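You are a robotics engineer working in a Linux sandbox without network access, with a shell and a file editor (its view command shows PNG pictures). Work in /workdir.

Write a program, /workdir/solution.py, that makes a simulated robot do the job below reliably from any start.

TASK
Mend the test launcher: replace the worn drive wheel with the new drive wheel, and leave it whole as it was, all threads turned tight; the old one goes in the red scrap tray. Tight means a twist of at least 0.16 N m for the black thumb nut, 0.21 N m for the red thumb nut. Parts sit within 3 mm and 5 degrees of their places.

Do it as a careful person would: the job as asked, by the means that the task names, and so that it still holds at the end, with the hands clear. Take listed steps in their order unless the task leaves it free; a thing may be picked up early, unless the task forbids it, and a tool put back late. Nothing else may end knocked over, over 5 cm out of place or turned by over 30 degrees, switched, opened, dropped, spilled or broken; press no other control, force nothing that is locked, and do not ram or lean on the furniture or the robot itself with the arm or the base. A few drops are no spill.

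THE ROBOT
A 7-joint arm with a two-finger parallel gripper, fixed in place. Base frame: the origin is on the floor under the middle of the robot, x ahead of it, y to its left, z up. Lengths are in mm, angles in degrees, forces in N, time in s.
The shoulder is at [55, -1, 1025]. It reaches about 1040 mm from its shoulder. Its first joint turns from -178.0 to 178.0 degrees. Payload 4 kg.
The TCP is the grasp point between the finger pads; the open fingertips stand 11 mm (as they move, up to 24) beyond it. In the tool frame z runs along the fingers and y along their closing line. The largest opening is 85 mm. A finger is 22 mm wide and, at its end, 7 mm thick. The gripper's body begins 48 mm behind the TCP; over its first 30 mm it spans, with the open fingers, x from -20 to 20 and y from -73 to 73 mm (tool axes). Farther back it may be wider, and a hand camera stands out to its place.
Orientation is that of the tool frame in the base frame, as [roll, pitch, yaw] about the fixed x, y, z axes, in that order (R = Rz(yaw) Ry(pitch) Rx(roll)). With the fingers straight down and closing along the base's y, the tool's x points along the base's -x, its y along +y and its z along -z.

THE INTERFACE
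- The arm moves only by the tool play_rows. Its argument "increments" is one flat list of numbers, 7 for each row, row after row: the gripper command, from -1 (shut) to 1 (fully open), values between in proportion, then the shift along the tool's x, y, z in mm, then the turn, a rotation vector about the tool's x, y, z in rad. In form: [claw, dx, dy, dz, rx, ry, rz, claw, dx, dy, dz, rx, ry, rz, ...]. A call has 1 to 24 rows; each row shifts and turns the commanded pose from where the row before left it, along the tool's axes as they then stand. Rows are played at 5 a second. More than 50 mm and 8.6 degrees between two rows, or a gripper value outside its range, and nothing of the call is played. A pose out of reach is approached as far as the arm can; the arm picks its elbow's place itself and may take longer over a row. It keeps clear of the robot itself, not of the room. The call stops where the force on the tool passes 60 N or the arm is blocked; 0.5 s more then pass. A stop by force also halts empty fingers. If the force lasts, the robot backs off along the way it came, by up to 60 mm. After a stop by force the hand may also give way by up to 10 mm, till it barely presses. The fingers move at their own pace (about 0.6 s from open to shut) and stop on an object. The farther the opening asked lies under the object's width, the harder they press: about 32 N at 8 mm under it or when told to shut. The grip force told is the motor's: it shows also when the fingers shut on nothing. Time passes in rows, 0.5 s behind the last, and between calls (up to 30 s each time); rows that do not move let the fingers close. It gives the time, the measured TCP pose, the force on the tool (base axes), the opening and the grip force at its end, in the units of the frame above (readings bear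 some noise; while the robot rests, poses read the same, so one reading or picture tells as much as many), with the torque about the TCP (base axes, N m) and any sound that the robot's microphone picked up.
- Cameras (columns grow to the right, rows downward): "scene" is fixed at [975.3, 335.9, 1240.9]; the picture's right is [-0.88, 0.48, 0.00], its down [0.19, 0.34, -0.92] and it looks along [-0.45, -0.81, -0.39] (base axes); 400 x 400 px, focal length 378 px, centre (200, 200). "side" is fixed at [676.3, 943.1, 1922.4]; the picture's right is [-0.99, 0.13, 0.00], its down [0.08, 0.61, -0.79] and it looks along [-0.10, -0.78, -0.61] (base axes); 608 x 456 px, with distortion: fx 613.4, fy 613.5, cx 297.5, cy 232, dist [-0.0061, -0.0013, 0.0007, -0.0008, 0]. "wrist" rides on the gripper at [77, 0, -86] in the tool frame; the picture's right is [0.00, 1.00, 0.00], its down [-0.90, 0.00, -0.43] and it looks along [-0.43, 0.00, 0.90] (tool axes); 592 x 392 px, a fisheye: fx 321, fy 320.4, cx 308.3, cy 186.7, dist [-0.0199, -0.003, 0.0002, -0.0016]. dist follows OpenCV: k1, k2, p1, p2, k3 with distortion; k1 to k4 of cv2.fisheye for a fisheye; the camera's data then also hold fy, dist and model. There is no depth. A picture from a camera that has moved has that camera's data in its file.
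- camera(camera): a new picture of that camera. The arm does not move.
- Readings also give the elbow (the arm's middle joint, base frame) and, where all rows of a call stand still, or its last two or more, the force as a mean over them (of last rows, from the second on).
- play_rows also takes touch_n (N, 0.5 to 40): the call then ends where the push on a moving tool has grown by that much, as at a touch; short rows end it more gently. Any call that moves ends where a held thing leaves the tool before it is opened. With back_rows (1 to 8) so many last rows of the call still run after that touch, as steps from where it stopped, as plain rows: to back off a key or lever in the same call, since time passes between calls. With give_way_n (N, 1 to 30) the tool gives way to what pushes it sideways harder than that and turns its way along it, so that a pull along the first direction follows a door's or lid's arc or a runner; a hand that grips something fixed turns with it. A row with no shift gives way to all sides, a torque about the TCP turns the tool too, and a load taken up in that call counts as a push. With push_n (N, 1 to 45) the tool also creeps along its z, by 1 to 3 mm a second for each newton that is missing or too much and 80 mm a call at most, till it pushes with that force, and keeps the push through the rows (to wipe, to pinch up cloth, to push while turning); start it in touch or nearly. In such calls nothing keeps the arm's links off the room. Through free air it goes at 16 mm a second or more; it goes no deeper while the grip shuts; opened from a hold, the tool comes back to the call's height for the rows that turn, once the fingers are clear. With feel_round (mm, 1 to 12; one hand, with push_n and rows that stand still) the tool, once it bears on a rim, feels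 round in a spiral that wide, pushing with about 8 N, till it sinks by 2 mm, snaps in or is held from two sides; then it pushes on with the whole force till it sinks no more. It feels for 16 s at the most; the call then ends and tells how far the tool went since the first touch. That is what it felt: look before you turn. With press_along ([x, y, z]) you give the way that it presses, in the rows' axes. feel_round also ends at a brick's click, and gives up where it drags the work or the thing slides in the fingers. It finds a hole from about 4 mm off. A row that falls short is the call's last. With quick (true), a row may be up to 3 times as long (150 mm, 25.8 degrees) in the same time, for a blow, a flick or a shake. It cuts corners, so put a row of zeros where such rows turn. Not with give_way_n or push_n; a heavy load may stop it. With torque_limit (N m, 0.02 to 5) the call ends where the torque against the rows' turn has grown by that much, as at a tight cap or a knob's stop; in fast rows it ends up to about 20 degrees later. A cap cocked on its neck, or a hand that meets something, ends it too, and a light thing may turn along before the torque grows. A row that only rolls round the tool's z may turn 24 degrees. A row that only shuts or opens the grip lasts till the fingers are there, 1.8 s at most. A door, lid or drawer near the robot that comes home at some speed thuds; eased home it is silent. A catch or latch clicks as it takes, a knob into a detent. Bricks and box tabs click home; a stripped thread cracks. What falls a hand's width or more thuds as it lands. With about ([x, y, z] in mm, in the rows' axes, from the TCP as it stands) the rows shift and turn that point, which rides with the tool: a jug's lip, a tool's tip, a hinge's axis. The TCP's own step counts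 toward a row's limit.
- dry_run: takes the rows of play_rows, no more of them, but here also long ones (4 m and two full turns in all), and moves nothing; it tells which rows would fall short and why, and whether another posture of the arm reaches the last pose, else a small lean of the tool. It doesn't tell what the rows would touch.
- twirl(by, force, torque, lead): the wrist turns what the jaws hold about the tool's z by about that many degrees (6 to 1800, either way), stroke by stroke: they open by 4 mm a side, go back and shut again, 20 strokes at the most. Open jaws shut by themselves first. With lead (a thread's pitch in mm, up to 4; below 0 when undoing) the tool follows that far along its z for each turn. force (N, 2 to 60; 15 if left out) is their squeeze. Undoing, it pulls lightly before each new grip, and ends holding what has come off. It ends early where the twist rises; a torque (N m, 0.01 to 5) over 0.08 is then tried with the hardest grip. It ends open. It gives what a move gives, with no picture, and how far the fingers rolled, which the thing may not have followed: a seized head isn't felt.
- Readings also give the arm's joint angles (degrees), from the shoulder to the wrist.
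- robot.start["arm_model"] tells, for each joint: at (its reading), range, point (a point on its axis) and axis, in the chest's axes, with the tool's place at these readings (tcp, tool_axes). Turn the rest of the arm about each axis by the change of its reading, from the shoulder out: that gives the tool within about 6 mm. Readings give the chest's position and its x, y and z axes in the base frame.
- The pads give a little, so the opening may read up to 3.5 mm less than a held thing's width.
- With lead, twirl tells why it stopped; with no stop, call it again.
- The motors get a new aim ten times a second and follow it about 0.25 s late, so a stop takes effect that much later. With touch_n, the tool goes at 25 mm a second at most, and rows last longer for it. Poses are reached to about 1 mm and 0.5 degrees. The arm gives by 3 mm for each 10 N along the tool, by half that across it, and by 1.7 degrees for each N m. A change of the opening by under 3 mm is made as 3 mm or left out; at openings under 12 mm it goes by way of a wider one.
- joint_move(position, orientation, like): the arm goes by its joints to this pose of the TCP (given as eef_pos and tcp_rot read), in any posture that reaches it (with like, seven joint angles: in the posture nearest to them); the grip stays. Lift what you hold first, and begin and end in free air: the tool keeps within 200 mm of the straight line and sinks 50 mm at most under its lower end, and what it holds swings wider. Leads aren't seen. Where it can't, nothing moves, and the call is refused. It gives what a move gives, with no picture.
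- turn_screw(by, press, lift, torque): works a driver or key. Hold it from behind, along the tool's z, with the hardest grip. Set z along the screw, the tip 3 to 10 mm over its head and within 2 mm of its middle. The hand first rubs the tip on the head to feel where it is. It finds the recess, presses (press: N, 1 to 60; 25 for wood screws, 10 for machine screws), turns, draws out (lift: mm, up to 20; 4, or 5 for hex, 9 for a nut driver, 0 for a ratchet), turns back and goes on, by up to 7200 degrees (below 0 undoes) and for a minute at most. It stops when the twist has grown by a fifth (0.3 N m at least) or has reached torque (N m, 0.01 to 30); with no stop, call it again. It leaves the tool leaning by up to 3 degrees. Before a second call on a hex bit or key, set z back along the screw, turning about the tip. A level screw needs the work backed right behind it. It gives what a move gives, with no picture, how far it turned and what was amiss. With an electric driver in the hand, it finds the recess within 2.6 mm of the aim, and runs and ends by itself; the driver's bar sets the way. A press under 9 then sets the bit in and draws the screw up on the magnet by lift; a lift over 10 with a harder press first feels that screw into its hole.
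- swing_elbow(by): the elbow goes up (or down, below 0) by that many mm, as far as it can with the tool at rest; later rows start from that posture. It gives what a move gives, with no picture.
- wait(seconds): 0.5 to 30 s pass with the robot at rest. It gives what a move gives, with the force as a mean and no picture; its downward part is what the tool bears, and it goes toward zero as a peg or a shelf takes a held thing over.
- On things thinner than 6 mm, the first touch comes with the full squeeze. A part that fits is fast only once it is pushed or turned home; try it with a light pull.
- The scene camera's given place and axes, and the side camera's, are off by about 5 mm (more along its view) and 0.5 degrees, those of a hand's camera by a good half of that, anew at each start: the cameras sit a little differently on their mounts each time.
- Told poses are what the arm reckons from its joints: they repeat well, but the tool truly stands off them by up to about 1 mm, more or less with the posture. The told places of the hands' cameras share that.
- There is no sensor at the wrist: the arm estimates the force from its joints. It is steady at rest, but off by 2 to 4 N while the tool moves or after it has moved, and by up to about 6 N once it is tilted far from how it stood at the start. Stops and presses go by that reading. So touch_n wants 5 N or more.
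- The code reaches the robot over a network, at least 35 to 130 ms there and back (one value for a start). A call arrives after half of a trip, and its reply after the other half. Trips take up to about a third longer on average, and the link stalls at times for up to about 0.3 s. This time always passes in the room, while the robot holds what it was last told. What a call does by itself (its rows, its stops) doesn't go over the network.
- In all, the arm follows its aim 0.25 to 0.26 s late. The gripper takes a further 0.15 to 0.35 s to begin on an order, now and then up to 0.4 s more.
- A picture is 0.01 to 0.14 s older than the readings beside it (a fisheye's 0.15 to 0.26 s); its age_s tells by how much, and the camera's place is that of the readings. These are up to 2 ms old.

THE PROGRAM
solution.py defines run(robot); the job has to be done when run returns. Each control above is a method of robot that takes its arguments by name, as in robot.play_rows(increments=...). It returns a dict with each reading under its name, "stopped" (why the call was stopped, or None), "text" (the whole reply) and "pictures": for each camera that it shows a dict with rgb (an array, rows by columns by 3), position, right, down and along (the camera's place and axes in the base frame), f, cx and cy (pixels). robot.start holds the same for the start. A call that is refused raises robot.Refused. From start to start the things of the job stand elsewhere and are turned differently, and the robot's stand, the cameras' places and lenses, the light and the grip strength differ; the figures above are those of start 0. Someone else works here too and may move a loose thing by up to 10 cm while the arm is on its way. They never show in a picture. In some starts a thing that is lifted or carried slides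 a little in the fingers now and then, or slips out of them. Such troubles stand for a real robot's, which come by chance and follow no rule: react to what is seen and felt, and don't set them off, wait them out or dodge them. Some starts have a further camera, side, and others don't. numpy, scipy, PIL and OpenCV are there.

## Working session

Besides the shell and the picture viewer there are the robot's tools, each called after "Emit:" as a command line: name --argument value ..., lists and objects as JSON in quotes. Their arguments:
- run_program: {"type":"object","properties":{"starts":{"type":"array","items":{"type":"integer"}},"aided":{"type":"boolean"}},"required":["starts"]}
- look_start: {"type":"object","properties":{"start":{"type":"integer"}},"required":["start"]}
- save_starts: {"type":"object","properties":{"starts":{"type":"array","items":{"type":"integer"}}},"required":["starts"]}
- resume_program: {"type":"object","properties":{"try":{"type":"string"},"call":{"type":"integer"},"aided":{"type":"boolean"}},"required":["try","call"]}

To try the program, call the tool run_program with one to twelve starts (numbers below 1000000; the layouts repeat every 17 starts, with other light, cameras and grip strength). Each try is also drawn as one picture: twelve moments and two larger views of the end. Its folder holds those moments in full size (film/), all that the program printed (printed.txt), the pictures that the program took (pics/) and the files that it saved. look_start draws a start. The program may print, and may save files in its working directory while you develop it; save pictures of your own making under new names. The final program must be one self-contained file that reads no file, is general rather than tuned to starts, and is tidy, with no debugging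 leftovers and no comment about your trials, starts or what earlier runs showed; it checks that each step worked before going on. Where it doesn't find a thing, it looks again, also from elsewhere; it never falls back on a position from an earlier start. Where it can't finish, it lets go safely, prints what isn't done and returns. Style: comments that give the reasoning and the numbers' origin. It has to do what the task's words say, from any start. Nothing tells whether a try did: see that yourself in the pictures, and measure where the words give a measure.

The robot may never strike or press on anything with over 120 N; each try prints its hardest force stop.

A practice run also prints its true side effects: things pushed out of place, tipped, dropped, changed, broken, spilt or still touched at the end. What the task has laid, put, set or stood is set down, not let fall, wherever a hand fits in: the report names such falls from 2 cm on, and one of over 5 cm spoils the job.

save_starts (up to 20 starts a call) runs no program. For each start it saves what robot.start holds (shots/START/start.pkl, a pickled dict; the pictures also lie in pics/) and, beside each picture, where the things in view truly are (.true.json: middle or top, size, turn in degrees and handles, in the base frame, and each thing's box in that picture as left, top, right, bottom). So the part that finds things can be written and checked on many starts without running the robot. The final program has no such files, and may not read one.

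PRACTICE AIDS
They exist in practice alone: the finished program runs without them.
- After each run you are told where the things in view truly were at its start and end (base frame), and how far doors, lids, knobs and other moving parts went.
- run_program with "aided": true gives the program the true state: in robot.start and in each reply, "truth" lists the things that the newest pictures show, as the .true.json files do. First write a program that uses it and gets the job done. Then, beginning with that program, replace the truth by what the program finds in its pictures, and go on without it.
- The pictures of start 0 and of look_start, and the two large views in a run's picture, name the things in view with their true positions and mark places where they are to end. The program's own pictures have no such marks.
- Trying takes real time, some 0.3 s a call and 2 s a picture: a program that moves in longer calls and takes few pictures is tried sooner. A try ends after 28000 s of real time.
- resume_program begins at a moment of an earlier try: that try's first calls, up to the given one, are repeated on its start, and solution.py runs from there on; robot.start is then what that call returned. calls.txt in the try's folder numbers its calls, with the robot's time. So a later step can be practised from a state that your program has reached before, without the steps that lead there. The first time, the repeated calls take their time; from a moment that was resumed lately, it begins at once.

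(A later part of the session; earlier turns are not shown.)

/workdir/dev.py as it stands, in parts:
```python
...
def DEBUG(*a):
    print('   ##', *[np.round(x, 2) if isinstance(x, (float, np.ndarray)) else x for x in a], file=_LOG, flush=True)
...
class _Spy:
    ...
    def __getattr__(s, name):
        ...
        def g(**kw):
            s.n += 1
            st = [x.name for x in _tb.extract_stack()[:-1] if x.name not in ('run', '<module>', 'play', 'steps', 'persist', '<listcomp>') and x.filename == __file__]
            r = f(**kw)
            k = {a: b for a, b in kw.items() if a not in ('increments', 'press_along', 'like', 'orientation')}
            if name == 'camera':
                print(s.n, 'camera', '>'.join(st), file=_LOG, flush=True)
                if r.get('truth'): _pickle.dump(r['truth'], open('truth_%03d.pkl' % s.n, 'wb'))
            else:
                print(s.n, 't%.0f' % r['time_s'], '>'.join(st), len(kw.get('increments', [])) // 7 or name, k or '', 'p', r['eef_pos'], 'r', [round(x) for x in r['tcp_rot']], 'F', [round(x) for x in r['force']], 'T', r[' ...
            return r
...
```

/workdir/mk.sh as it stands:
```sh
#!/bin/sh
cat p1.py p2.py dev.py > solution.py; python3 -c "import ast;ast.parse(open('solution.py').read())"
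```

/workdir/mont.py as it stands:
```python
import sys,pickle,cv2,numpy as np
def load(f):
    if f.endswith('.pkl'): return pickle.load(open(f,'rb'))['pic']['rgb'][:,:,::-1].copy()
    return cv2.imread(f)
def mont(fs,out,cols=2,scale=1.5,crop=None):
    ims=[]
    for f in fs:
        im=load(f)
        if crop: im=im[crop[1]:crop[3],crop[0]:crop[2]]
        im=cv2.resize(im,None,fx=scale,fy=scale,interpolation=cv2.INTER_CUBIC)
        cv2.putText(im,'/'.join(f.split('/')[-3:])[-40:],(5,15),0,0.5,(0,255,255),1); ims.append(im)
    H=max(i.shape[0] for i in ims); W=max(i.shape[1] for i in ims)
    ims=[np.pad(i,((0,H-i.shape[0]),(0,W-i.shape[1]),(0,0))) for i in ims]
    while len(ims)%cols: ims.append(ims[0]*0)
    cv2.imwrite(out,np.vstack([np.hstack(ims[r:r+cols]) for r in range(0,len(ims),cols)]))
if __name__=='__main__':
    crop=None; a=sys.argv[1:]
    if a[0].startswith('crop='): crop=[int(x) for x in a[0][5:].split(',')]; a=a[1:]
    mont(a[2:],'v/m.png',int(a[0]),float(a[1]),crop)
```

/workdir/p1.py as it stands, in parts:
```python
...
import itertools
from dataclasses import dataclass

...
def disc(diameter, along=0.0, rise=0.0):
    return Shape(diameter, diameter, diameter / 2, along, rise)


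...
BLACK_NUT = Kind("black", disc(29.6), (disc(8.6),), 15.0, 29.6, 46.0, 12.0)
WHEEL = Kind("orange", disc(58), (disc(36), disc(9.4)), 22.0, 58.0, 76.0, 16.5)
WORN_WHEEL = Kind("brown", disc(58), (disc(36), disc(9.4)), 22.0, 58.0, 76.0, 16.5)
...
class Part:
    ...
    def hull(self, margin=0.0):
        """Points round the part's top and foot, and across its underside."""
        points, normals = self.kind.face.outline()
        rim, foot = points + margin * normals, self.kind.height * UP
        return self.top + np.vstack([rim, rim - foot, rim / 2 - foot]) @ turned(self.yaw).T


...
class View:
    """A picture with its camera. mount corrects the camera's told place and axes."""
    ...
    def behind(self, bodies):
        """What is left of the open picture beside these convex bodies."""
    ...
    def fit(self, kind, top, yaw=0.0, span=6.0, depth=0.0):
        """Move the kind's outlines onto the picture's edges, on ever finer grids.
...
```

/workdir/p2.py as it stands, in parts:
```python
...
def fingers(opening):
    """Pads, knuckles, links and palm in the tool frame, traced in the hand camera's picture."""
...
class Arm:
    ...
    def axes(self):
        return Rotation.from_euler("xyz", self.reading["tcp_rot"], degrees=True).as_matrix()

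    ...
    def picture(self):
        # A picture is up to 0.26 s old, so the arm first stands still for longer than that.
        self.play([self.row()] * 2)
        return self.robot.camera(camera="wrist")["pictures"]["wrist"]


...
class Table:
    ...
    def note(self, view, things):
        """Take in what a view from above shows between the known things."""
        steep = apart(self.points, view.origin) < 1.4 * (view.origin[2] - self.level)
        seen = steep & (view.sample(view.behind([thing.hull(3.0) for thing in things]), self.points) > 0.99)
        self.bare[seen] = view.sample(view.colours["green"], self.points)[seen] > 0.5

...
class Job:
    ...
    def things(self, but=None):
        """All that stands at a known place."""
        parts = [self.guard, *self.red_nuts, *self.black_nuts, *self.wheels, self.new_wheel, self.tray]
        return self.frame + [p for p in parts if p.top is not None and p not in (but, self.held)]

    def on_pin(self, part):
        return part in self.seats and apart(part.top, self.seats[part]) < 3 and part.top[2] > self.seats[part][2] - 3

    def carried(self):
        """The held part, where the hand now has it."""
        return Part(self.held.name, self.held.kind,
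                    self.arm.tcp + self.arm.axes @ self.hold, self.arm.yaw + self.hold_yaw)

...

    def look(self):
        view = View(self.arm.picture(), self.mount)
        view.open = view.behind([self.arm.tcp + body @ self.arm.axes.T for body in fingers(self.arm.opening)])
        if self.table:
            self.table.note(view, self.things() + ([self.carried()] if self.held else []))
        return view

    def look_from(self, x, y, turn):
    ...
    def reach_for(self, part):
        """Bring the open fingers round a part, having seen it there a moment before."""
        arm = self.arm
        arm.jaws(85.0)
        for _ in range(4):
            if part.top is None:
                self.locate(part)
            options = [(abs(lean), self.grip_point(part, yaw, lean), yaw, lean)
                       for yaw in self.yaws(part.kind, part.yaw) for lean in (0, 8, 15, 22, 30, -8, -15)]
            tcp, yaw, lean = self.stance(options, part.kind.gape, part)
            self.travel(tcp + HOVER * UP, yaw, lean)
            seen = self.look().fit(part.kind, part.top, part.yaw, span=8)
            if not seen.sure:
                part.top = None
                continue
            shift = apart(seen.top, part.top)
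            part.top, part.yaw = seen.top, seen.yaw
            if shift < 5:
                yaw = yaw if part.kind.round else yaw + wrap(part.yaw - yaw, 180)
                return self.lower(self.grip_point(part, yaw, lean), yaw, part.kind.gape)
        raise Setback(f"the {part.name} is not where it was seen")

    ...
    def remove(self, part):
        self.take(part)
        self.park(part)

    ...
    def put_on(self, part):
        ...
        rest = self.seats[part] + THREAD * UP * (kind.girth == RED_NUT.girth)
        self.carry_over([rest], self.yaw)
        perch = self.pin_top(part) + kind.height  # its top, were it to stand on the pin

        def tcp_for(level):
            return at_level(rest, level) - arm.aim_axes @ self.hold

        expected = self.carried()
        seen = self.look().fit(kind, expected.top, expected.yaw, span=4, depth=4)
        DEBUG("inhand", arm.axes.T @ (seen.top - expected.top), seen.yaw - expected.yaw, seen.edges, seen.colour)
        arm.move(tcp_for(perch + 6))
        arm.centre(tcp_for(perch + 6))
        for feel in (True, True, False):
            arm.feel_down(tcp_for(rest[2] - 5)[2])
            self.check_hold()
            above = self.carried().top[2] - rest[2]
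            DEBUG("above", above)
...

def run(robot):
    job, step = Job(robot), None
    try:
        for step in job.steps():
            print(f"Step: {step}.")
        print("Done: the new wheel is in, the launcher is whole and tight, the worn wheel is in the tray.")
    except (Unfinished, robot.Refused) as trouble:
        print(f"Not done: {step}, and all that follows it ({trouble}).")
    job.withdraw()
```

Emit:
run_program --starts '[1,0,9,14]'

```text
start 1: the program ran to its end; ended at 634 s after 368 calls; force stops 0; side effects: none; picture: runs/012_start1/film.png
truly, at the start (base frame, mm): wheel guard middle [523.0, -382.0, 860.0], turned -135.0 degrees; drive wheel middle [552.0, -353.0, 814.0], turned -135.0 degrees; drive wheel middle [353.0, -525.0, 751.0], turned 78.0 degrees; black thumb nut middle [552.0, -353.0, 833.0], turned -135.0 degrees; red thumb nut middle [594.0, -311.0, 863.0], turned -135.0 degrees; black thumb nut middle [494.0, -411.0, 833.0], turned -135.0 degrees; red thumb nut middle [452.0, -453.0, 863.0], turned -135.0 degrees; worn drive wheel middle [494.0, -411.0, 814.0], turned -135.0 degrees; red scrap tray top [658.0, -177.0, 743.0], turned -135.0 degrees
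truly, at the end (base frame, mm): wheel guard middle [415.0, -306.0, 752.0], turned -135.0 degrees; drive wheel middle [552.0, -353.0, 814.0], turned -135.0 degrees; drive wheel middle [353.0, -525.0, 751.0], turned 78.0 degrees; black thumb nut middle [552.0, -353.0, 833.0], turned -135.0 degrees; red thumb nut middle [530.0, -175.0, 747.0], turned 67.0 degrees; black thumb nut middle [303.0, -442.0, 747.0], turned 128.0 degrees; red thumb nut middle [256.0, -522.0, 747.0], turned 163.0 degrees; worn drive wheel middle [494.0, -411.0, 814.0], turned -135.0 degrees; red scrap tray top [658.0, -177.0, 743.0], turned -135.0 degrees; leaflet middle [603.0, -578.0, 873.0], turned -126.0 degrees; scrap tray middle [658.0, -177.0, 755.0], turned -135.0 degrees
Step: find the launcher, the new wheel and the tray.
Step: take off the red nuts and the guard.
Step: take the worn wheel off and put it in the tray.
Trying again: the worn wheel is not to be seen.
Trying again: the worn wheel is not to be seen.
Trying again: the worn wheel is not to be seen.
Trying again: the worn wheel is not to be seen.
Trying again: the worn wheel is not to be seen.
Trying again: the worn wheel is not to be seen.
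Not done: take the worn wheel off and put it in the tray, and all that follows it (it kept going wrong).

start 0: the program ran to its end; ended at 856 s after 485 calls; force stops 0; side effects: none; picture: runs/012_start0/film.png
truly, at the start (base frame, mm): wheel guard middle [594.0, -382.0, 860.0], turned -135.0 degrees; drive wheel middle [623.0, -353.0, 814.0], turned -135.0 degrees; drive wheel middle [512.0, -620.0, 751.0], turned 77.0 degrees; red thumb nut middle [665.0, -311.0, 863.0], turned -135.0 degrees; black thumb nut middle [565.0, -411.0, 833.0], turned -135.0 degrees; red thumb nut middle [523.0, -453.0, 863.0], turned -135.0 degrees; worn drive wheel middle [565.0, -411.0, 814.0], turned -135.0 degrees; red scrap tray top [717.0, -246.0, 745.0], turned 148.0 degrees
truly, at the end (base frame, mm): wheel guard middle [495.0, -299.0, 752.0], turned -135.0 degrees; drive wheel middle [623.0, -353.0, 814.0], turned -135.0 degrees; drive wheel middle [512.0, -620.0, 751.0], turned 77.0 degrees; black thumb nut middle [623.0, -353.0, 833.0], turned -135.0 degrees; red thumb nut middle [615.0, -170.0, 747.0], turned 75.0 degrees; black thumb nut middle [415.0, -449.0, 747.0], turned 179.0 degrees; red thumb nut middle [449.0, -525.0, 747.0], turned 109.0 degrees; worn drive wheel middle [720.0, -97.0, 751.0], turned 8.0 degrees; red scrap tray top [717.0, -246.0, 745.0], turned 148.0 degrees; used cork middle [865.0, -27.0, 753.0], turned 15.0 degrees; scrap tray middle [717.0, -246.0, 757.0], turned 148.0 degrees; used frame middle [890.0, -20.0, 757.0], turned 15.0 degrees; used cork middle [961.0, -91.0, 753.0], turned -85.0 degrees; used frame middle [963.0, -117.0, 757.0], turned -85.0 degrees; used frame middle [936.0, 65.0, 757.0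], turned -150.0 degrees; used cork middle [958.0, 78.0, 753.0], turned -150.0 degrees
Step: find the launcher, the new wheel and the tray.
Step: take off the red nuts and the guard.
Step: take the worn wheel off and put it in the tray.
Trying again: the tray is not where it was seen.
Trying again: the tray is not where it was seen.
Trying again: the tray is not where it was seen.
Trying again: the tray is not where it was seen.
Trying again: the tray is not where it was seen.
Trying again: the tray is not where it was seen.
Not done: take the worn wheel off and put it in the tray, and all that follows it (it kept going wrong).

start 9: the program ran to its end; ended at 841 s after 495 calls; force stops 0; side effects: none; picture: runs/012_start9/film.png
truly, at the start (base frame, mm): wheel guard middle [382.0, -453.0, 860.0], turned -135.0 degrees; drive wheel middle [411.0, -424.0, 814.0], turned -135.0 degrees; drive wheel middle [420.0, -547.0, 751.0], turned 108.0 degrees; black thumb nut middle [411.0, -424.0, 833.0], turned -135.0 degrees; red thumb nut middle [452.0, -382.0, 863.0], turned -135.0 degrees; black thumb nut middle [353.0, -482.0, 833.0], turned -135.0 degrees; red thumb nut middle [311.0, -523.0, 863.0], turned -135.0 degrees; worn drive wheel middle [353.0, -482.0, 814.0], turned -135.0 degrees; red scrap tray top [516.0, -248.0, 743.0], turned -135.0 degrees; scrap tray middle [516.0, -248.0, 755.0], turned -135.0 degrees
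truly, at the end (base frame, mm): wheel guard middle [305.0, -345.0, 752.0], turned -135.0 degrees; drive wheel middle [411.0, -424.0, 814.0], turned -135.0 degrees; drive wheel middle [420.0, -547.0, 751.0], turned 108.0 degrees; black thumb nut middle [411.0, -424.0, 833.0], turned -135.0 degrees; red thumb nut middle [558.0, -373.0, 747.0], turned 157.0 degrees; black thumb nut middle [197.0, -485.0, 747.0], turned 63.0 degrees; red thumb nut middle [218.0, -564.0, 747.0], turned 61.0 degrees; worn drive wheel middle [652.0, -193.0, 751.0], turned 33.0 degrees; red scrap tray top [516.0, -248.0, 743.0], turned -135.0 degrees; used frame middle [678.0, -91.0, 757.0], turned 15.0 degrees; used cork middle [653.0, -98.0, 753.0], turned 15.0 degrees; used frame middle [751.0, -187.0, 757.0], turned -85.0 degrees; used cork middle [749.0, -162.0, 753.0], turned -85.0 degrees; scrap tray middle [516.0, -248.0, 755.0], turned -135.0 degrees; used frame middle [724.0, -5.0, 757.0], turned -150.0 degrees; used cork middle [746.0, 8.0, 753.0], turned -150.0 degrees
Step: find the launcher, the new wheel and the tray.
Step: take off the red nuts and the guard.
Step: take the worn wheel off and put it in the tray.
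Trying again: the tray is not where it was seen.
Trying again: the tray is not where it was seen.
Trying again: the tray is not where it was seen.
Trying again: the tray is not where it was seen.
Trying again: the tray is not where it was seen.
Trying again: the tray is not where it was seen.
Not done: take the worn wheel off and put it in the tray, and all that follows it (it kept going wrong).

start 14: the program ran to its end; ended at 618 s after 354 calls; force stops 0; side effects: none; picture: runs/012_start14/film.png
truly, at the start (base frame, mm): wheel guard middle [488.0, -347.0, 860.0], turned -135.0 degrees; drive wheel middle [517.0, -318.0, 814.0], turned -135.0 degrees; drive wheel middle [460.0, -232.0, 751.0], turned 133.0 degrees; black thumb nut middle [517.0, -318.0, 833.0], turned -135.0 degrees; red thumb nut middle [559.0, -276.0, 863.0], turned -135.0 degrees; black thumb nut middle [459.0, -376.0, 833.0], turned -135.0 degrees; red thumb nut middle [417.0, -417.0, 863.0], turned -135.0 degrees; worn drive wheel middle [459.0, -376.0, 814.0], turned -135.0 degrees; red scrap tray top [639.0, -222.0, 743.0], turned -82.0 degrees
truly, at the end (base frame, mm): wheel guard middle [301.0, -350.0, 752.0], turned -135.0 degrees; drive wheel middle [517.0, -318.0, 814.0], turned -135.0 degrees; drive wheel middle [460.0, -232.0, 751.0], turned 133.0 degrees; black thumb nut middle [517.0, -318.0, 833.0], turned -135.0 degrees; red thumb nut middle [516.0, -156.0, 747.0], turned 99.0 degrees; black thumb nut middle [363.0, -508.0, 747.0], turned 148.0 degrees; red thumb nut middle [318.0, -446.0, 747.0], turned 40.0 degrees; worn drive wheel middle [459.0, -376.0, 814.0], turned -135.0 degrees; red scrap tray top [639.0, -222.0, 743.0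], turned -82.0 degrees; scrap tray middle [639.0, -222.0, 755.0], turned -82.0 degrees
Step: find the launcher, the new wheel and the tray.
Step: take off the red nuts and the guard.
Step: take the worn wheel off and put it in the tray.
Trying again: the worn wheel is not to be seen.
Trying again: the worn wheel is not to be seen.
Trying again: the worn wheel is not to be seen.
Trying again: the worn wheel is not to be seen.
Trying again: the worn wheel is not to be seen.
Trying again: the worn wheel is not to be seen.
Not done: take the worn wheel off and put it in the tray, and all that follows it (it kept going wrong).
```

```bash
cd /workdir && wc -l p1.py p2.py && cut -c1-210 runs/012_start1/log.txt | sed -n '1,75p'
```

```text
  320 p1.py
  784 p2.py
 1104 total
>>> Step: find the launcher, the new wheel and the tray.
1 t9 find_launcher>swing_to joint_move {'position': [371.16119489305476, -251.35375627335756, 1110.0]} p [371.1, -251.1, 1109.6] r [-180, -40, -39] F [2, 2, 1] T -0.11 op 85.2 J [-62, -14, -16, 119, -13, 34, 14
2 t10 find_launcher>look>picture 2  p [371.2, -251.2, 1109.8] r [-180, -40, -39] F [2, 2, 1] T -0.11 op 85.2 J [-62, -14, -16, 119, -13, 34, 14]  
3 camera find_launcher>look>picture
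4 t13 measure_launcher>jaws 1  p [371.2, -251.2, 1109.8] r [-180, -40, -39] F [2, 2, 1] T -0.11 op 85.2 J [-62, -14, -16, 119, -13, 34, 14]  
5 t14 measure_launcher>look_from>move>go 1  p [371.1, -251.3, 1109.8] r [180, -40, -39] F [1, 1, 2] T -0.05 op 85.2 J [-62, -14, -17, 119, -13, 35, 13]  
6 t16 measure_launcher>look_from>move>go 7  p [384.1, -479.6, 1052.5] r [180, -25, -45] F [0, 1, 0] T -0.15 op 85.2 J [-67, 21, -11, 84, 0, 50, 12]  
7 t17 measure_launcher>look_from>look>picture 2  p [384.1, -479.8, 1053.5] r [180, -25, -45] F [1, 1, 0] T -0.06 op 85.2 J [-67, 21, -11, 84, 0, 50, 12]  
8 camera measure_launcher>look_from>look>picture
9 t17 measure_launcher>look_from>move>go 1  p [384.1, -479.8, 1053.5] r [180, -25, -45] F [1, 1, 0] T -0.05 op 85.2 J [-67, 21, -11, 84, 0, 50, 12]  
10 t20 measure_launcher>look_from>move>go 10  p [625.6, -240.1, 1051.4] r [180, -25, -45] F [0, 0, 0] T 0.01 op 85.2 J [-22, 27, -8, 75, 19, 57, -37]  
11 t21 measure_launcher>look_from>look>picture 2  p [625.8, -239.7, 1051.7] r [180, -25, -45] F [0, 0, 0] T 0.04 op 85.2 J [-22, 27, -8, 75, 19, 57, -37]  
12 camera measure_launcher>look_from>look>picture
13 t22 measure_launcher>look_from>move>go 1  p [625.8, -239.7, 1051.6] r [180, -25, -45] F [0, 0, 0] T 0.06 op 85.2 J [-22, 27, -8, 75, 19, 57, -37]  
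14 t23 measure_launcher>look_from>move>go 5  p [505.4, -359.8, 1052.5] r [180, -25, -45] F [0, 1, 0] T 0.01 op 85.2 J [-44, 20, -9, 86, 9, 49, -14]  
15 t24 measure_launcher>look_from>look>picture 2  p [505.4, -359.8, 1052.5] r [180, -25, -45] F [0, 1, 0] T -0.08 op 85.2 J [-43, 20, -9, 86, 9, 49, -14]  
16 camera measure_launcher>look_from>look>picture
17 t27 measure_launcher>move>go 4  p [598.9, -313.5, 963.0] r [-180, 0, -45] F [1, 0, 1] T -0.11 op 85.2 J [-33, 48, -9, 48, 6, 83, -18]  
18 t30 measure_launcher>touch>jaws 1  p [599.0, -313.6, 962.0] r [-180, 0, -45] F [1, 0, 0] T -0.06 op 0.0 J [-33, 48, -9, 48, 6, 83, -18]  
19 t30 measure_launcher>touch>move>go 2  p [598.8, -314.1, 917.8] r [-180, 0, -45] F [0, 0, 1] T 0.08 op 0.0 J [-34, 49, -10, 53, 8, 77, -19]  
20 t34 measure_launcher>touch>feel_down>go 23 {'touch_n': 7} p [598.8, -313.7, 894.9] r [-180, 0, -45] F [-1, 0, 3] T 0.03 op 0.0 J [-34, 50, -10, 56, 8, 73, -19] stopped in row 16: the force on the tool change
21 t35 measure_launcher>touch>move>go 1  p [598.5, -313.6, 914.5] r [180, 0, -45] F [2, 1, 0] T 0.0 op 0.0 J [-34, 50, -10, 54, 8, 76, -19]  
22 t37 measure_launcher>touch>jaws 1  p [598.7, -313.8, 914.8] r [180, 0, -45] F [2, 2, 1] T 0.03 op 84.9 J [-34, 50, -10, 53, 8, 76, -19]  
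23 t38 measure_launcher>move>go 3  p [599.0, -313.6, 915.0] r [180, 0, -30] F [0, 1, 1] T -0.02 op 84.9 J [-35, 50, -13, 53, 10, 77, -5]  
24 t39 measure_launcher>look>picture 2  p [599.0, -313.5, 915.9] r [180, 0, -30] F [1, 0, 1] T 0.0 op 84.9 J [-35, 50, -13, 53, 10, 77, -5]  
25 camera measure_launcher>look>picture
26 t42 measure_launcher>move>go 13  p [599.1, -313.8, 915.8] r [180, 0, -120] F [0, 1, -1] T -0.09 op 84.9 J [-27, 49, 6, 54, -5, 76, -86]  
27 t43 measure_launcher>look>picture 2  p [599.0, -313.8, 915.4] r [180, 0, -120] F [0, 1, -1] T -0.09 op 84.9 J [-27, 49, 6, 54, -5, 76, -86]  
28 camera measure_launcher>look>picture
29 t48 measure_launcher>move>go 24  p [599.0, -313.4, 914.6] r [-180, 0, 53] F [3, -1, -1] T 0.11 op 84.9 J [-41, 52, -29, 53, 23, 79, 70]  
30 t49 measure_launcher>move>go 1  p [599.3, -313.8, 915.4] r [-180, 0, 60] F [1, 1, 1] T -0.01 op 84.9 J [-41, 52, -30, 53, 24, 79, 77]  
31 t50 measure_launcher>look>picture 2  p [599.4, -313.5, 915.3] r [-180, 0, 60] F [1, 1, 1] T 0.01 op 84.9 J [-41, 52, -30, 53, 24, 79, 77]  
32 camera measure_launcher>look>picture
33 t52 measure_launcher>move>go 6  p [457.7, -455.8, 917.3] r [-180, 0, 41] F [0, 1, 1] T 0.01 op 84.9 J [-61, 49, -28, 59, 22, 75, 77]  
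34 t53 measure_launcher>look>picture 2  p [457.9, -455.5, 917.1] r [-180, 0, 41] F [0, 1, 1] T -0.01 op 84.9 J [-61, 49, -28, 59, 22, 75, 77]  
35 camera measure_launcher>look>picture
36 t58 measure_launcher>move>go 24  p [458.0, -455.6, 917.0] r [180, 0, -131] F [2, 0, 0] T -0.02 op 84.9 J [-44, 46, 10, 60, -7, 74, -77]  
37 t59 measure_launcher>move>go 1  p [457.8, -455.6, 916.8] r [180, 0, -138] F [1, 0, 0] T 0.05 op 84.9 J [-43, 46, 11, 60, -8, 74, -84]  
38 t60 measure_launcher>look>picture 2  p [457.7, -455.5, 916.5] r [180, 0, -138] F [1, 0, 0] T 0.03 op 84.9 J [-43, 46, 11, 60, -8, 74, -84]  
39 camera measure_launcher>look>picture
40 t63 measure_launcher>move>go 13  p [457.8, -455.8, 916.2] r [180, 0, -49] F [0, 0, 0] T -0.01 op 84.9 J [-52, 46, -8, 60, 7, 73, -3]  
41 t64 measure_launcher>look>picture 2  p [458.0, -455.6, 916.7] r [180, 0, -49] F [0, 0, 0] T -0.01 op 84.9 J [-52, 46, -8, 60, 7, 73, -4]  
42 camera measure_launcher>look>picture
>>> Step: take off the red nuts and the guard.
43 t65 remove>take>unscrew>jaws 1  p [458.0, -455.6, 916.6] r [180, 0, -49] F [1, 0, 0] T 0.01 op 84.9 J [-52, 46, -8, 60, 7, 73, -4]  
44 t68 remove>take>unscrew>travel>move>go 11  p [594.3, -311.3, 927.4] r [180, 0, -125] F [0, 0, 0] T -0.1 op 84.9 J [-26, 48, 10, 55, -7, 77, -91]  
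45 t70 remove>take>unscrew>lower>jaws 1  p [594.2, -311.1, 928.3] r [180, 0, -125] F [0, 0, -1] T -0.07 op 45.9 J [-26, 48, 9, 54, -7, 77, -90]  
46 t70 remove>take>unscrew>lower>move>go 1  p [594.2, -311.3, 908.7] r [180, 0, -125] F [2, -1, 1] T -0.06 op 45.9 J [-26, 48, 9, 57, -7, 75, -90]  
47 t71 remove>take>unscrew>lower>centre>move>go 1  p [594.2, -311.1, 908.4] r [180, 0, -125] F [1, -1, 0] T -0.08 op 45.9 J [-26, 48, 9, 57, -7, 75, -90]  
48 t73 remove>take>unscrew>lower>move>go 7 {'touch_n': 10} p [593.8, -311.3, 882.4] r [180, 0, -125] F [0, 0, 2] T 0.06 op 45.9 J [-26, 50, 8, 59, -6, 71, -91]  
49 t74 remove>take>unscrew>lower>centre>move>go 1  p [593.8, -311.4, 882.9] r [180, 0, -125] F [0, 0, 2] T 0.05 op 45.9 J [-26, 49, 8, 59, -6, 71, -91]  
50 t74 remove>take>unscrew>lower>centre>move>go 1  p [593.9, -310.3, 882.9] r [180, 0, -125] F [1, -1, 2] T -0.02 op 45.9 J [-26, 49, 8, 59, -6, 71, -91]  
51 t75 remove>take>unscrew>lower>centre>move>go 1  p [593.8, -311.3, 883.0] r [180, 0, -125] F [1, -1, 1] T 0.0 op 45.9 J [-26, 49, 8, 59, -6, 71, -91]  
52 t76 remove>take>unscrew>lower>centre>move>go 1  p [593.9, -311.1, 882.8] r [180, 0, -125] F [1, -1, 1] T 0.01 op 45.9 J [-26, 49, 8, 59, -6, 71, -91]  
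53 t83 remove>take>unscrew>stroke 18  p [594.7, -311.0, 884.1] r [180, 0, -125] F [2, 1, -1] T 0.07 op 42.3 J [-4, 63, 71, 60, -58, 88, -64]  
54 t90 remove>take>unscrew>stroke 18  p [594.6, -310.5, 884.0] r [180, 0, -125] F [1, 1, 0] T 0.02 op 41.7 J [-4, 63, 71, 60, -57, 88, -64]  
55 t97 remove>take>unscrew>stroke 18  p [594.8, -311.0, 885.7] r [180, 0, -126] F [1, 2, 2] T 0.12 op 42.3 J [-4, 63, 71, 60, -57, 88, -65]  
56 t103 remove>take>unscrew>stroke 18  p [594.9, -310.5, 886.1] r [180, 0, -125] F [2, -2, 1] T 0.0 op 42.0 J [-4, 63, 71, 60, -57, 88, -65]  
57 t110 remove>take>unscrew>stroke 18  p [594.7, -310.7, 887.1] r [180, 0, -125] F [0, -1, 0] T -0.11 op 41.7 J [-4, 63, 71, 60, -57, 88, -65]  
58 t117 remove>take>unscrew>stroke 18  p [594.9, -310.3, 888.3] r [180, 0, -126] F [0, -1, 1] T -0.05 op 41.7 J [-4, 63, 71, 60, -57, 88, -65]  
59 t124 remove>take>unscrew>stroke 18  p [594.9, -310.4, 888.2] r [180, 0, -125] F [1, -1, -1] T -0.06 op 41.7 J [-4, 63, 71, 60, -57, 88, -65]  
60 t130 remove>take>unscrew>stroke 18  p [594.7, -310.8, 888.9] r [180, 0, -125] F [0, 2, -1] T -0.07 op 42.3 J [-4, 63, 71, 59, -57, 89, -65]  
61 t137 remove>take>unscrew>stroke 18  p [594.6, -310.7, 889.6] r [180, 0, -125] F [2, -2, 1] T -0.07 op 42.0 J [-4, 63, 71, 60, -57, 88, -65]  
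62 t143 remove>take>unscrew>stroke 18  p [594.4, -310.9, 890.7] r [180, 0, -125] F [1, 1, 1] T -0.13 op 42.0 J [-4, 62, 71, 59, -57, 89, -65]  
63 t150 remove>take>unscrew>stroke 18  p [595.3, -310.8, 891.9] r [180, 0, -125] F [1, 1, 1] T -0.13 op 41.7 J [-4, 63, 71, 59, -57, 89, -65]  
64 t157 remove>take>unscrew>stroke 18  p [594.7, -310.4, 892.8] r [180, 0, -126] F [0, -1, 0] T 0.01 op 41.7 J [-4, 62, 71, 59, -57, 89, -65]  
65 t160 remove>take>unscrew>stroke 9  p [593.5, -311.8, 893.5] r [-180, 0, 65] F [-5, 1, -1] T 0.01 op 28.5 J [-51, 62, -62, 56, 51, 85, 68]  
66 t161 remove>take>unscrew>grip>jaws 1  p [594.3, -311.2, 892.9] r [-180, 0, 65] F [-1, 0, -1] T 0.0 op 27.6 J [-51, 62, -61, 56, 51, 84, 68]  
67 t163 remove>take>unscrew>go 7 {'touch_n': 10} p [594.7, -311.2, 902.6] r [-180, 0, 65] F [0, 0, -1] T -0.02 op 27.6 J [-51, 61, -62, 56, 51, 85, 69]  
68 t164 remove>take>move>go 1 {'touch_n': 20} p [594.6, -311.2, 903.9] r [-180, 0, 65] F [0, 0, -1] T -0.09 op 27.6 J [-51, 61, -62, 55, 51, 86, 69]  
69 t165 remove>park>carry_over>travel>move>go 1  p [594.3, -310.2, 915.9] r [-180, 0, 65] F [1, 1, 0] T -0.03 op 27.6 J [-51, 60, -62, 54, 50, 87, 69]  
70 t168 remove>park>carry_over>travel>move>go 15  p [531.2, -174.1, 915.7] r [180, 0, -45] F [0, -2, -1] T -0.08 op 27.6 J [-45, 40, -43, 84, 28, 66, -48]  
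71 t170 remove>park>carry_over>travel>move>go 3  p [530.7, -173.7, 816.4] r [180, 0, -45] F [2, 0, 0] T 0.03 op 27.6 J [-42, 47, -38, 91, 34, 53, -52]  
72 t171 remove>park>look>picture 2  p [530.5, -174.1, 816.9] r [180, 0, -45] F [1, 0, 0] T 0.03 op 27.6 J [-43, 47, -38, 91, 34, 53, -52]  
73 camera remove>park>look>picture
```

```bash
cd /workdir && for s in 1 14 0 9; do echo == $s; grep -n "camera" runs/012_start$s/log.txt | grep -E "scrap|worn" | head -7; done
```

```text
== 1
146:143 camera find_worn_wheel>look>picture
190:187 camera scrap>take>reach_for>look>picture
195:192 camera scrap>take>reach_for>locate>look_from>look>picture
199:196 camera scrap>take>reach_for>locate>look_from>look>picture
203:200 camera scrap>take>reach_for>locate>look_from>look>picture
207:204 camera scrap>take>reach_for>locate>look_from>look>picture
211:208 camera scrap>take>reach_for>locate>look_from>look>picture
== 14
136:133 camera find_worn_wheel>look>picture
176:173 camera scrap>take>reach_for>look>picture
181:178 camera scrap>take>reach_for>locate>look_from>look>picture
185:182 camera scrap>take>reach_for>locate>look_from>look>picture
189:186 camera scrap>take>reach_for>locate>look_from>look>picture
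193:190 camera scrap>take>reach_for>locate>look_from>look>picture
197:194 camera scrap>take>reach_for>locate>look_from>look>picture
== 0
148:145 camera find_worn_wheel>look>picture
186:183 camera scrap>take>reach_for>look>picture
200:197 camera scrap>look>picture
205:202 camera scrap>locate>look_from>look>picture
209:206 camera scrap>look>picture
214:211 camera scrap>locate>look_from>look>picture
218:215 camera scrap>look>picture
== 9
140:137 camera find_worn_wheel>look>picture
183:180 camera scrap>take>reach_for>look>picture
201:198 camera scrap>look>picture
206:203 camera scrap>locate>look_from>look>picture
210:207 camera scrap>look>picture
215:212 camera scrap>locate>look_from>look>picture
219:216 camera scrap>look>picture
```

```bash
cd /workdir && python3 mont.py 2 1.35 runs/012_start1/pics/187_wrist.png runs/012_start14/pics/173_wrist.png runs/012_start0/pics/197_wrist.png runs/012_start9/pics/198_wrist.png runs/012_start0/pics/183_wrist.png runs/012_start0/pics/202_wrist.png
```

```text
[ WARN:0@0.007] global loadsave.cpp:275 findDecoder imread_('runs/012_start1/pics/187_wrist.png'): can't open/read file: check file path/integrity
Traceback (most recent call last):
  File "/workdir/mont.py", line 19, in <module>
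    mont(a[2:],'v/m.png',int(a[0]),float(a[1]),crop)
    ~~~~^^^^^^^^^^^^^^^^^^^^^^^^^^^^^^^^^^^^^^^^^^^^
  File "/workdir/mont.py", line 10, in mont
    im=cv2.resize(im,None,fx=scale,fy=scale,interpolation=cv2.INTER_CUBIC)
cv2.error: OpenCV(4.12.0) /io/opencv/modules/imgproc/src/resize.cpp:4208: error: (-215:Assertion failed) !ssize.empty() in function 'resize'
```

View /workdir/v/m.png

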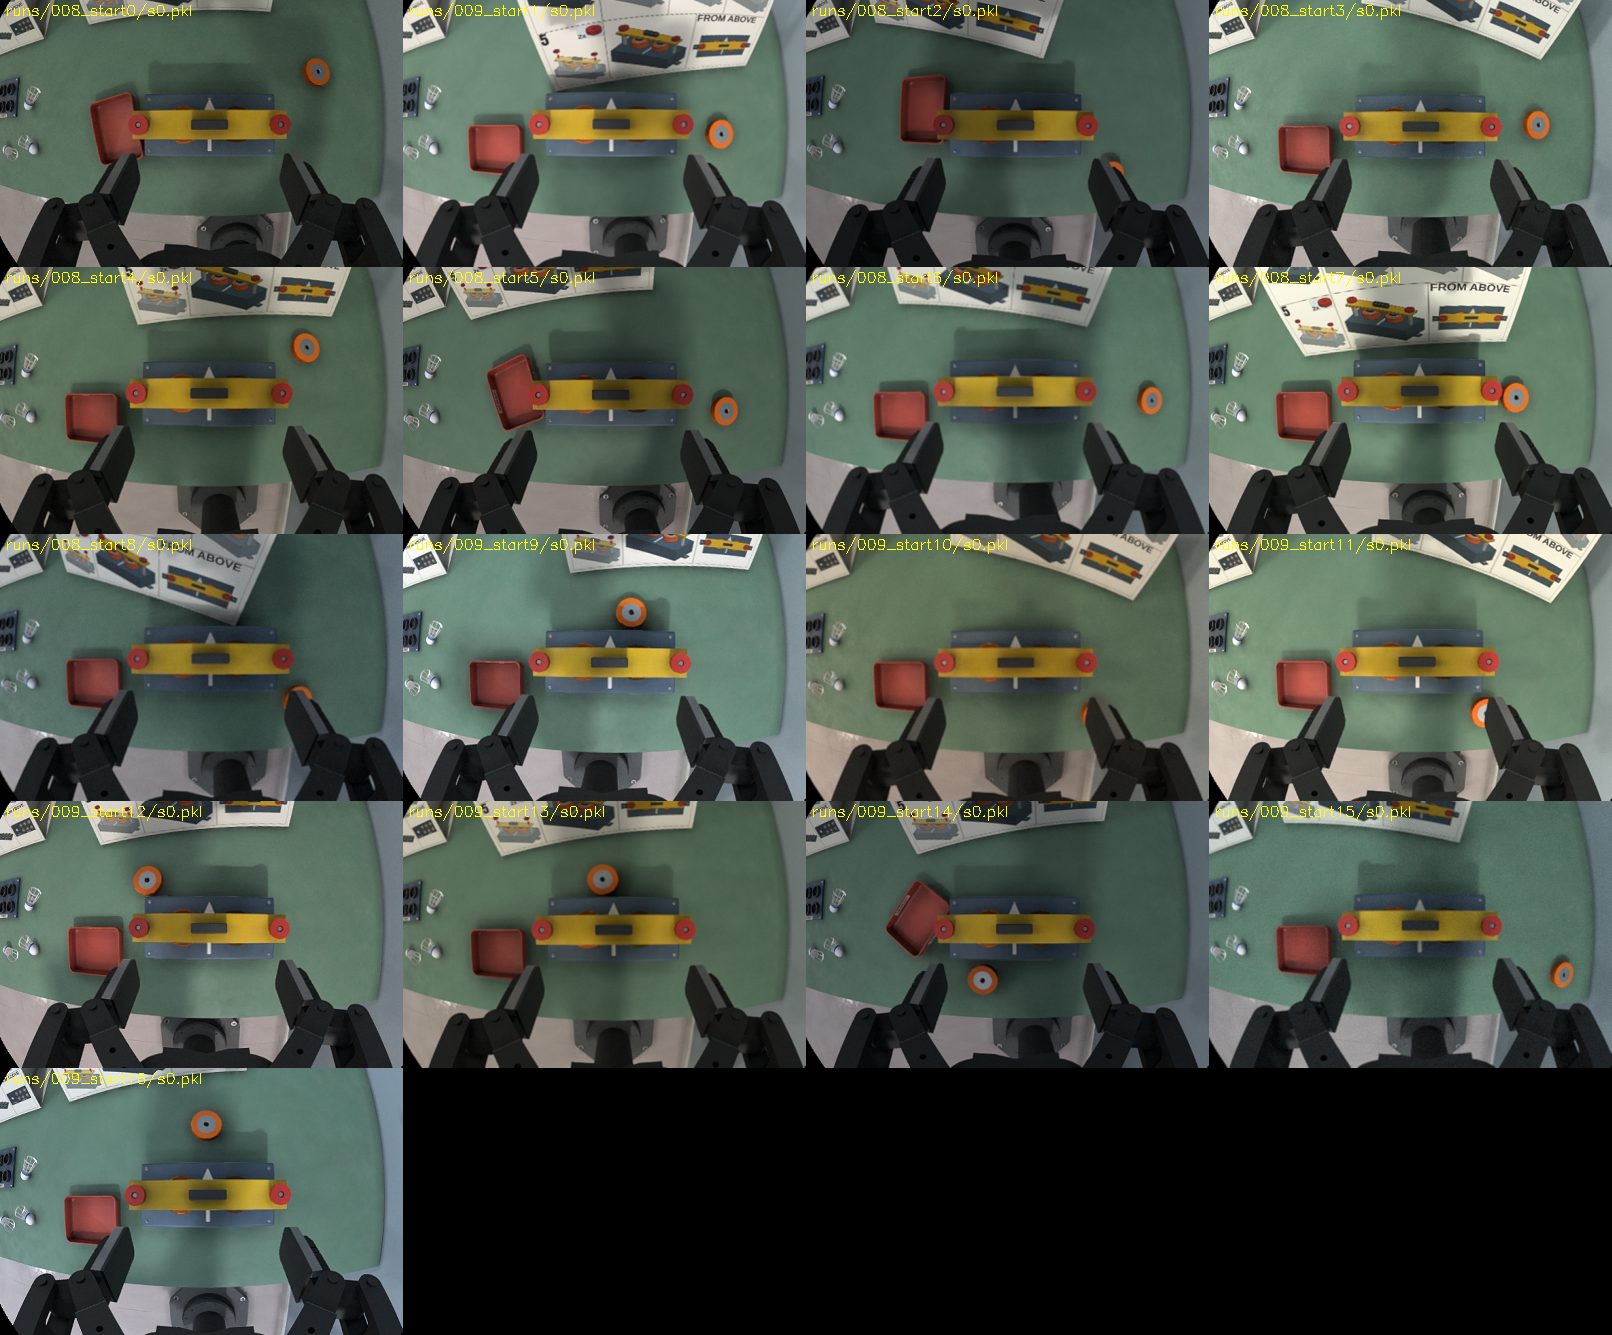

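```bash
cd /workdir && cat >> mont.py <<'E'
E
sed -i "s/^if __name__=='__main__':/if __name__=='__main__':\n    import os\n    if os.path.exists('v\/m.png'): os.remove('v\/m.png')/" mont.py
python3 mont.py 3 0.9 runs/012_start1/pics/188_wrist.png runs/012_start14/pics/174_wrist.png runs/012_start0/pics/184_wrist.png runs/012_start0/pics/198_wrist.png runs/012_start9/pics/199_wrist.png  runs/012_start0/pics/203_wrist.png
```

```text
[ WARN:0@0.007] global loadsave.cpp:275 findDecoder imread_('runs/012_start1/pics/188_wrist.png'): can't open/read file: check file path/integrity
Traceback (most recent call last):
  File "/workdir/mont.py", line 21, in <module>
    mont(a[2:],'v/m.png',int(a[0]),float(a[1]),crop)
    ~~~~^^^^^^^^^^^^^^^^^^^^^^^^^^^^^^^^^^^^^^^^^^^^
  File "/workdir/mont.py", line 10, in mont
    im=cv2.resize(im,None,fx=scale,fy=scale,interpolation=cv2.INTER_CUBIC)
cv2.error: OpenCV(4.12.0) /io/opencv/modules/imgproc/src/resize.cpp:4208: error: (-215:Assertion failed) !ssize.empty() in function 'resize'
```

View /workdir/v/m.png

```text
The path /workdir/v/m.png does not exist. Please provide a valid path.
```

```bash
cd /workdir && ls runs/012_start1/pics | tr '\n' ' '; echo; grep -c camera runs/012_start1/log.txt; ls runs/012_start1
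```

```text
000_scene.json 000_scene.png 000_side.json 000_side.png 000_wrist.json 000_wrist.png 004_wrist.json 004_wrist.png 010_wrist.json 010_wrist.png 015_wrist.json 015_wrist.png 019_wrist.json 019_wrist.png 030_wrist.json 030_wrist.png 034_wrist.json 034_wrist.png 039_wrist.json 039_wrist.png 042_wrist.json 042_wrist.png 047_wrist.json 047_wrist.png 051_wrist.json 051_wrist.png 095_wrist.json 095_wrist.png 142_wrist.json 142_wrist.png 152_wrist.json 152_wrist.png 167_wrist.json 167_wrist.png 176_wrist.json 176_wrist.png 215_wrist.json 215_wrist.png 225_wrist.json 225_wrist.png 231_wrist.json 231_wrist.png 235_wrist.json 235_wrist.png 239_wrist.json 239_wrist.png 243_wrist.json 243_wrist.png 247_wrist.json 247_wrist.png 251_wrist.json 251_wrist.png 256_wrist.json 256_wrist.png 262_wrist.json 262_wrist.png 266_wrist.json 266_wrist.png 270_wrist.json 270_wrist.png 274_wrist.json 274_wrist.png 278_wrist.json 278_wrist.png 283_wrist.json 283_wrist.png 287_wrist.json 287_wrist.png 293_wrist.json 293_wrist.png 297_wrist.json 297_wrist.png 301_wrist.json 301_wrist.png 305_wrist.json 305_wrist.png 309_wrist.json 309_wrist.png 314_wrist.json 314_wrist.png 318_wrist.json 318_wrist.png 324_wrist.json 324_wrist.png 328_wrist.json 328_wrist.png 332_wrist.json 332_wrist.png 336_wrist.json 336_wrist.png 341_wrist.json 341_wrist.png 345_wrist.json 345_wrist.png 349_wrist.json 349_wrist.png 355_wrist.json 355_wrist.png 359_wrist.json 359_wrist.png 363_wrist.json 363_wrist.png 367_wrist.json 367_wrist.png 372_wrist.json 372_wrist.png 376_wrist.json 376_wrist.png 380_wrist.json 380_wrist.png 386_wrist.json 386_wrist.png 390_wrist.json 390_wrist.png 394_wrist.json 394_wrist.png 398_wrist.json 398_wrist.png 402_wrist.json 402_wrist.png 407_wrist.json 407_wrist.png 411_wrist.json 411_wrist.png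 
59
calls.txt
film
film.png
log.txt
pics
printed.txt
solution.py
```

```bash
cd /workdir
cat > runpic.py <<'E'
import glob,re,json,cv2,numpy as np,sys
def path(run,call):
    calls=[int(l.split()[0]) for l in open(f'/workdir/runs/{run}/calls.txt') if l.split()[-1]=='camera']
    fs=sorted(glob.glob(f'/workdir/runs/{run}/pics/*_wrist.png'),key=lambda f:int(f.split('/')[-1].split('_')[0]))[1:]
    return fs[calls.index(call)]
def pic(run,call):
    f=path(run,call); p=json.load(open(f[:-4]+'.json')); p['rgb']=cv2.imread(f)[:,:,::-1].copy(); return p
if __name__=='__main__':
    import mont,os
    if os.path.exists('v/m.png'): os.remove('v/m.png')
    a=sys.argv[1:]
    mont.mont([path(x.split(':')[0],int(c)) for x in a[2:] for c in x.split(':')[1].split(',')],'v/m.png',int(a[0]),float(a[1]))
E
python3 runpic.py 3 0.9 012_start1:187 012_start14:173 012_start0:183,197 012_start9:198 012_start0:202
```

```text
(no output)
```

View /workdir/v/m.png

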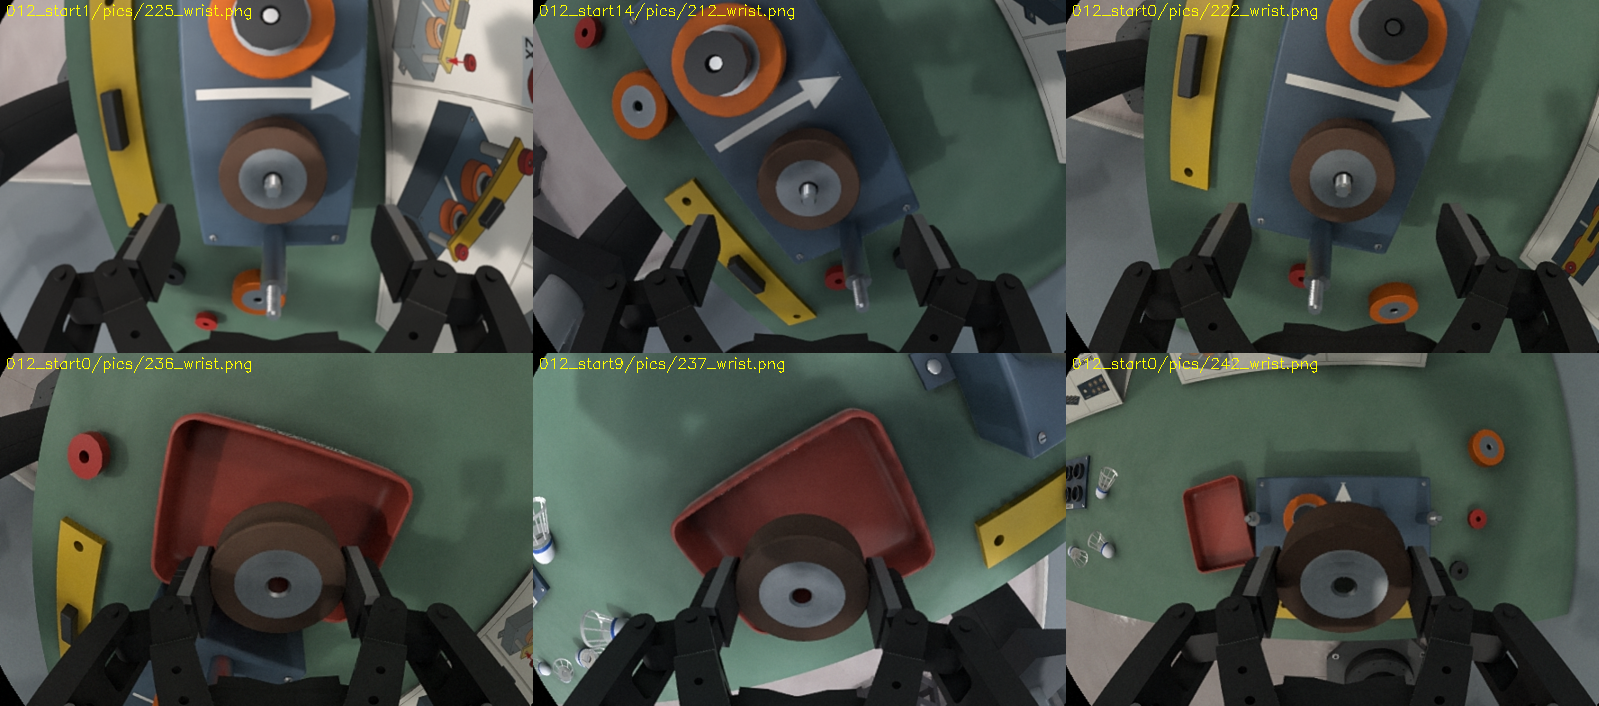

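```bash
cd /workdir && python3 - <<'E'
s=open('p1.py').read()
s=s.replace("from dataclasses import dataclass","from dataclasses import dataclass, replace")
s=s.replace("(disc(36), disc(9.4))","(disc(36),)")
open('p1.py','w').write(s)
s=open('p2.py').read()
s=s.replace('''    def look(self):
        view = View(self.arm.picture(), self.mount)
        view.open = view.behind([self.arm.tcp + body @ self.arm.axes.T for body in fingers(self.arm.opening)])
        if self.table:
            self.table.note(view, self.things() + ([self.carried()] if self.held else []))
        return view
''','''    def look(self, at_held=False):
        """A picture from the hand, less the fingers and, unless it is the subject, what they hold."""
        view = View(self.arm.picture(), self.mount)
        view.open = view.behind([self.arm.tcp + body @ self.arm.axes.T for body in fingers(self.arm.opening)])
        if self.table and not at_held:
            view.open = view.behind([self.carried().hull(3.0)] if self.held else [])
            self.table.note(view, self.things())
        return view
''')
s=s.replace("seen = self.look().fit(kind, expected.top","seen = self.look(at_held=True).fit(kind, expected.top")
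s=s.replace('''            seen = self.look().fit(part.kind, part.top, part.yaw, span=8)
''','''            # On the launcher the studs fill the guard's holes.
            kind = replace(part.kind, marks=part.kind.marks[:1]) if self.on_pin(part) else part.kind
            seen = self.look().fit(kind, part.top, part.yaw, span=8)
''')
open('p2.py','w').write(s)
s=open('dev.py').read()
s=s.replace("def run(robot):",'''_look, _fit = Job.look, View.fit
def _look2(self, *a, **k):
    v = _look(self, *a, **k); v.n = self.robot.n
    _pickle.dump({'mount': self.mount, 'open': np.packbits(v.open > 0.5), 'tcp': self.arm.tcp, 'axes': self.arm.axes, 'opening': self.arm.opening,
                  'middle': self.middle, 'yaw': self.yaw, 'bare': self.table and np.packbits(self.table.bare),
                  'things': [(p.name, p.top, p.yaw) for p in self.things()]}, open('look_%03d.pkl' % v.n, 'wb'))
    return v
def _fit2(self, kind, top, yaw=0.0, span=6.0, depth=0.0):
    s = _fit(self, kind, top, yaw, span, depth)
    who = _tb.extract_stack()[-2].name
    if who not in ('<genexpr>', 'measure_launcher') or (s.sure and who == '<genexpr>'):
        DEBUG('fit', getattr(self, 'n', 0), who, kind.colour, kind.face.length, 'from', top, 'd', s.top - top, 'dyaw', float(s.yaw - yaw), 'e', float(s.edges), 'c', float(s.colour))
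    return s
Job.look, View.fit = _look2, _fit2
def run(robot):''')
s=s.replace("'<listcomp>')","'<listcomp>', '_look2', 'go', 'move', 'picture')").replace("'J', [int(j) for j in r['joint angles']], ","")
open('dev.py','w').write(s)
E
./mk.sh
```

```text
(no output)
```

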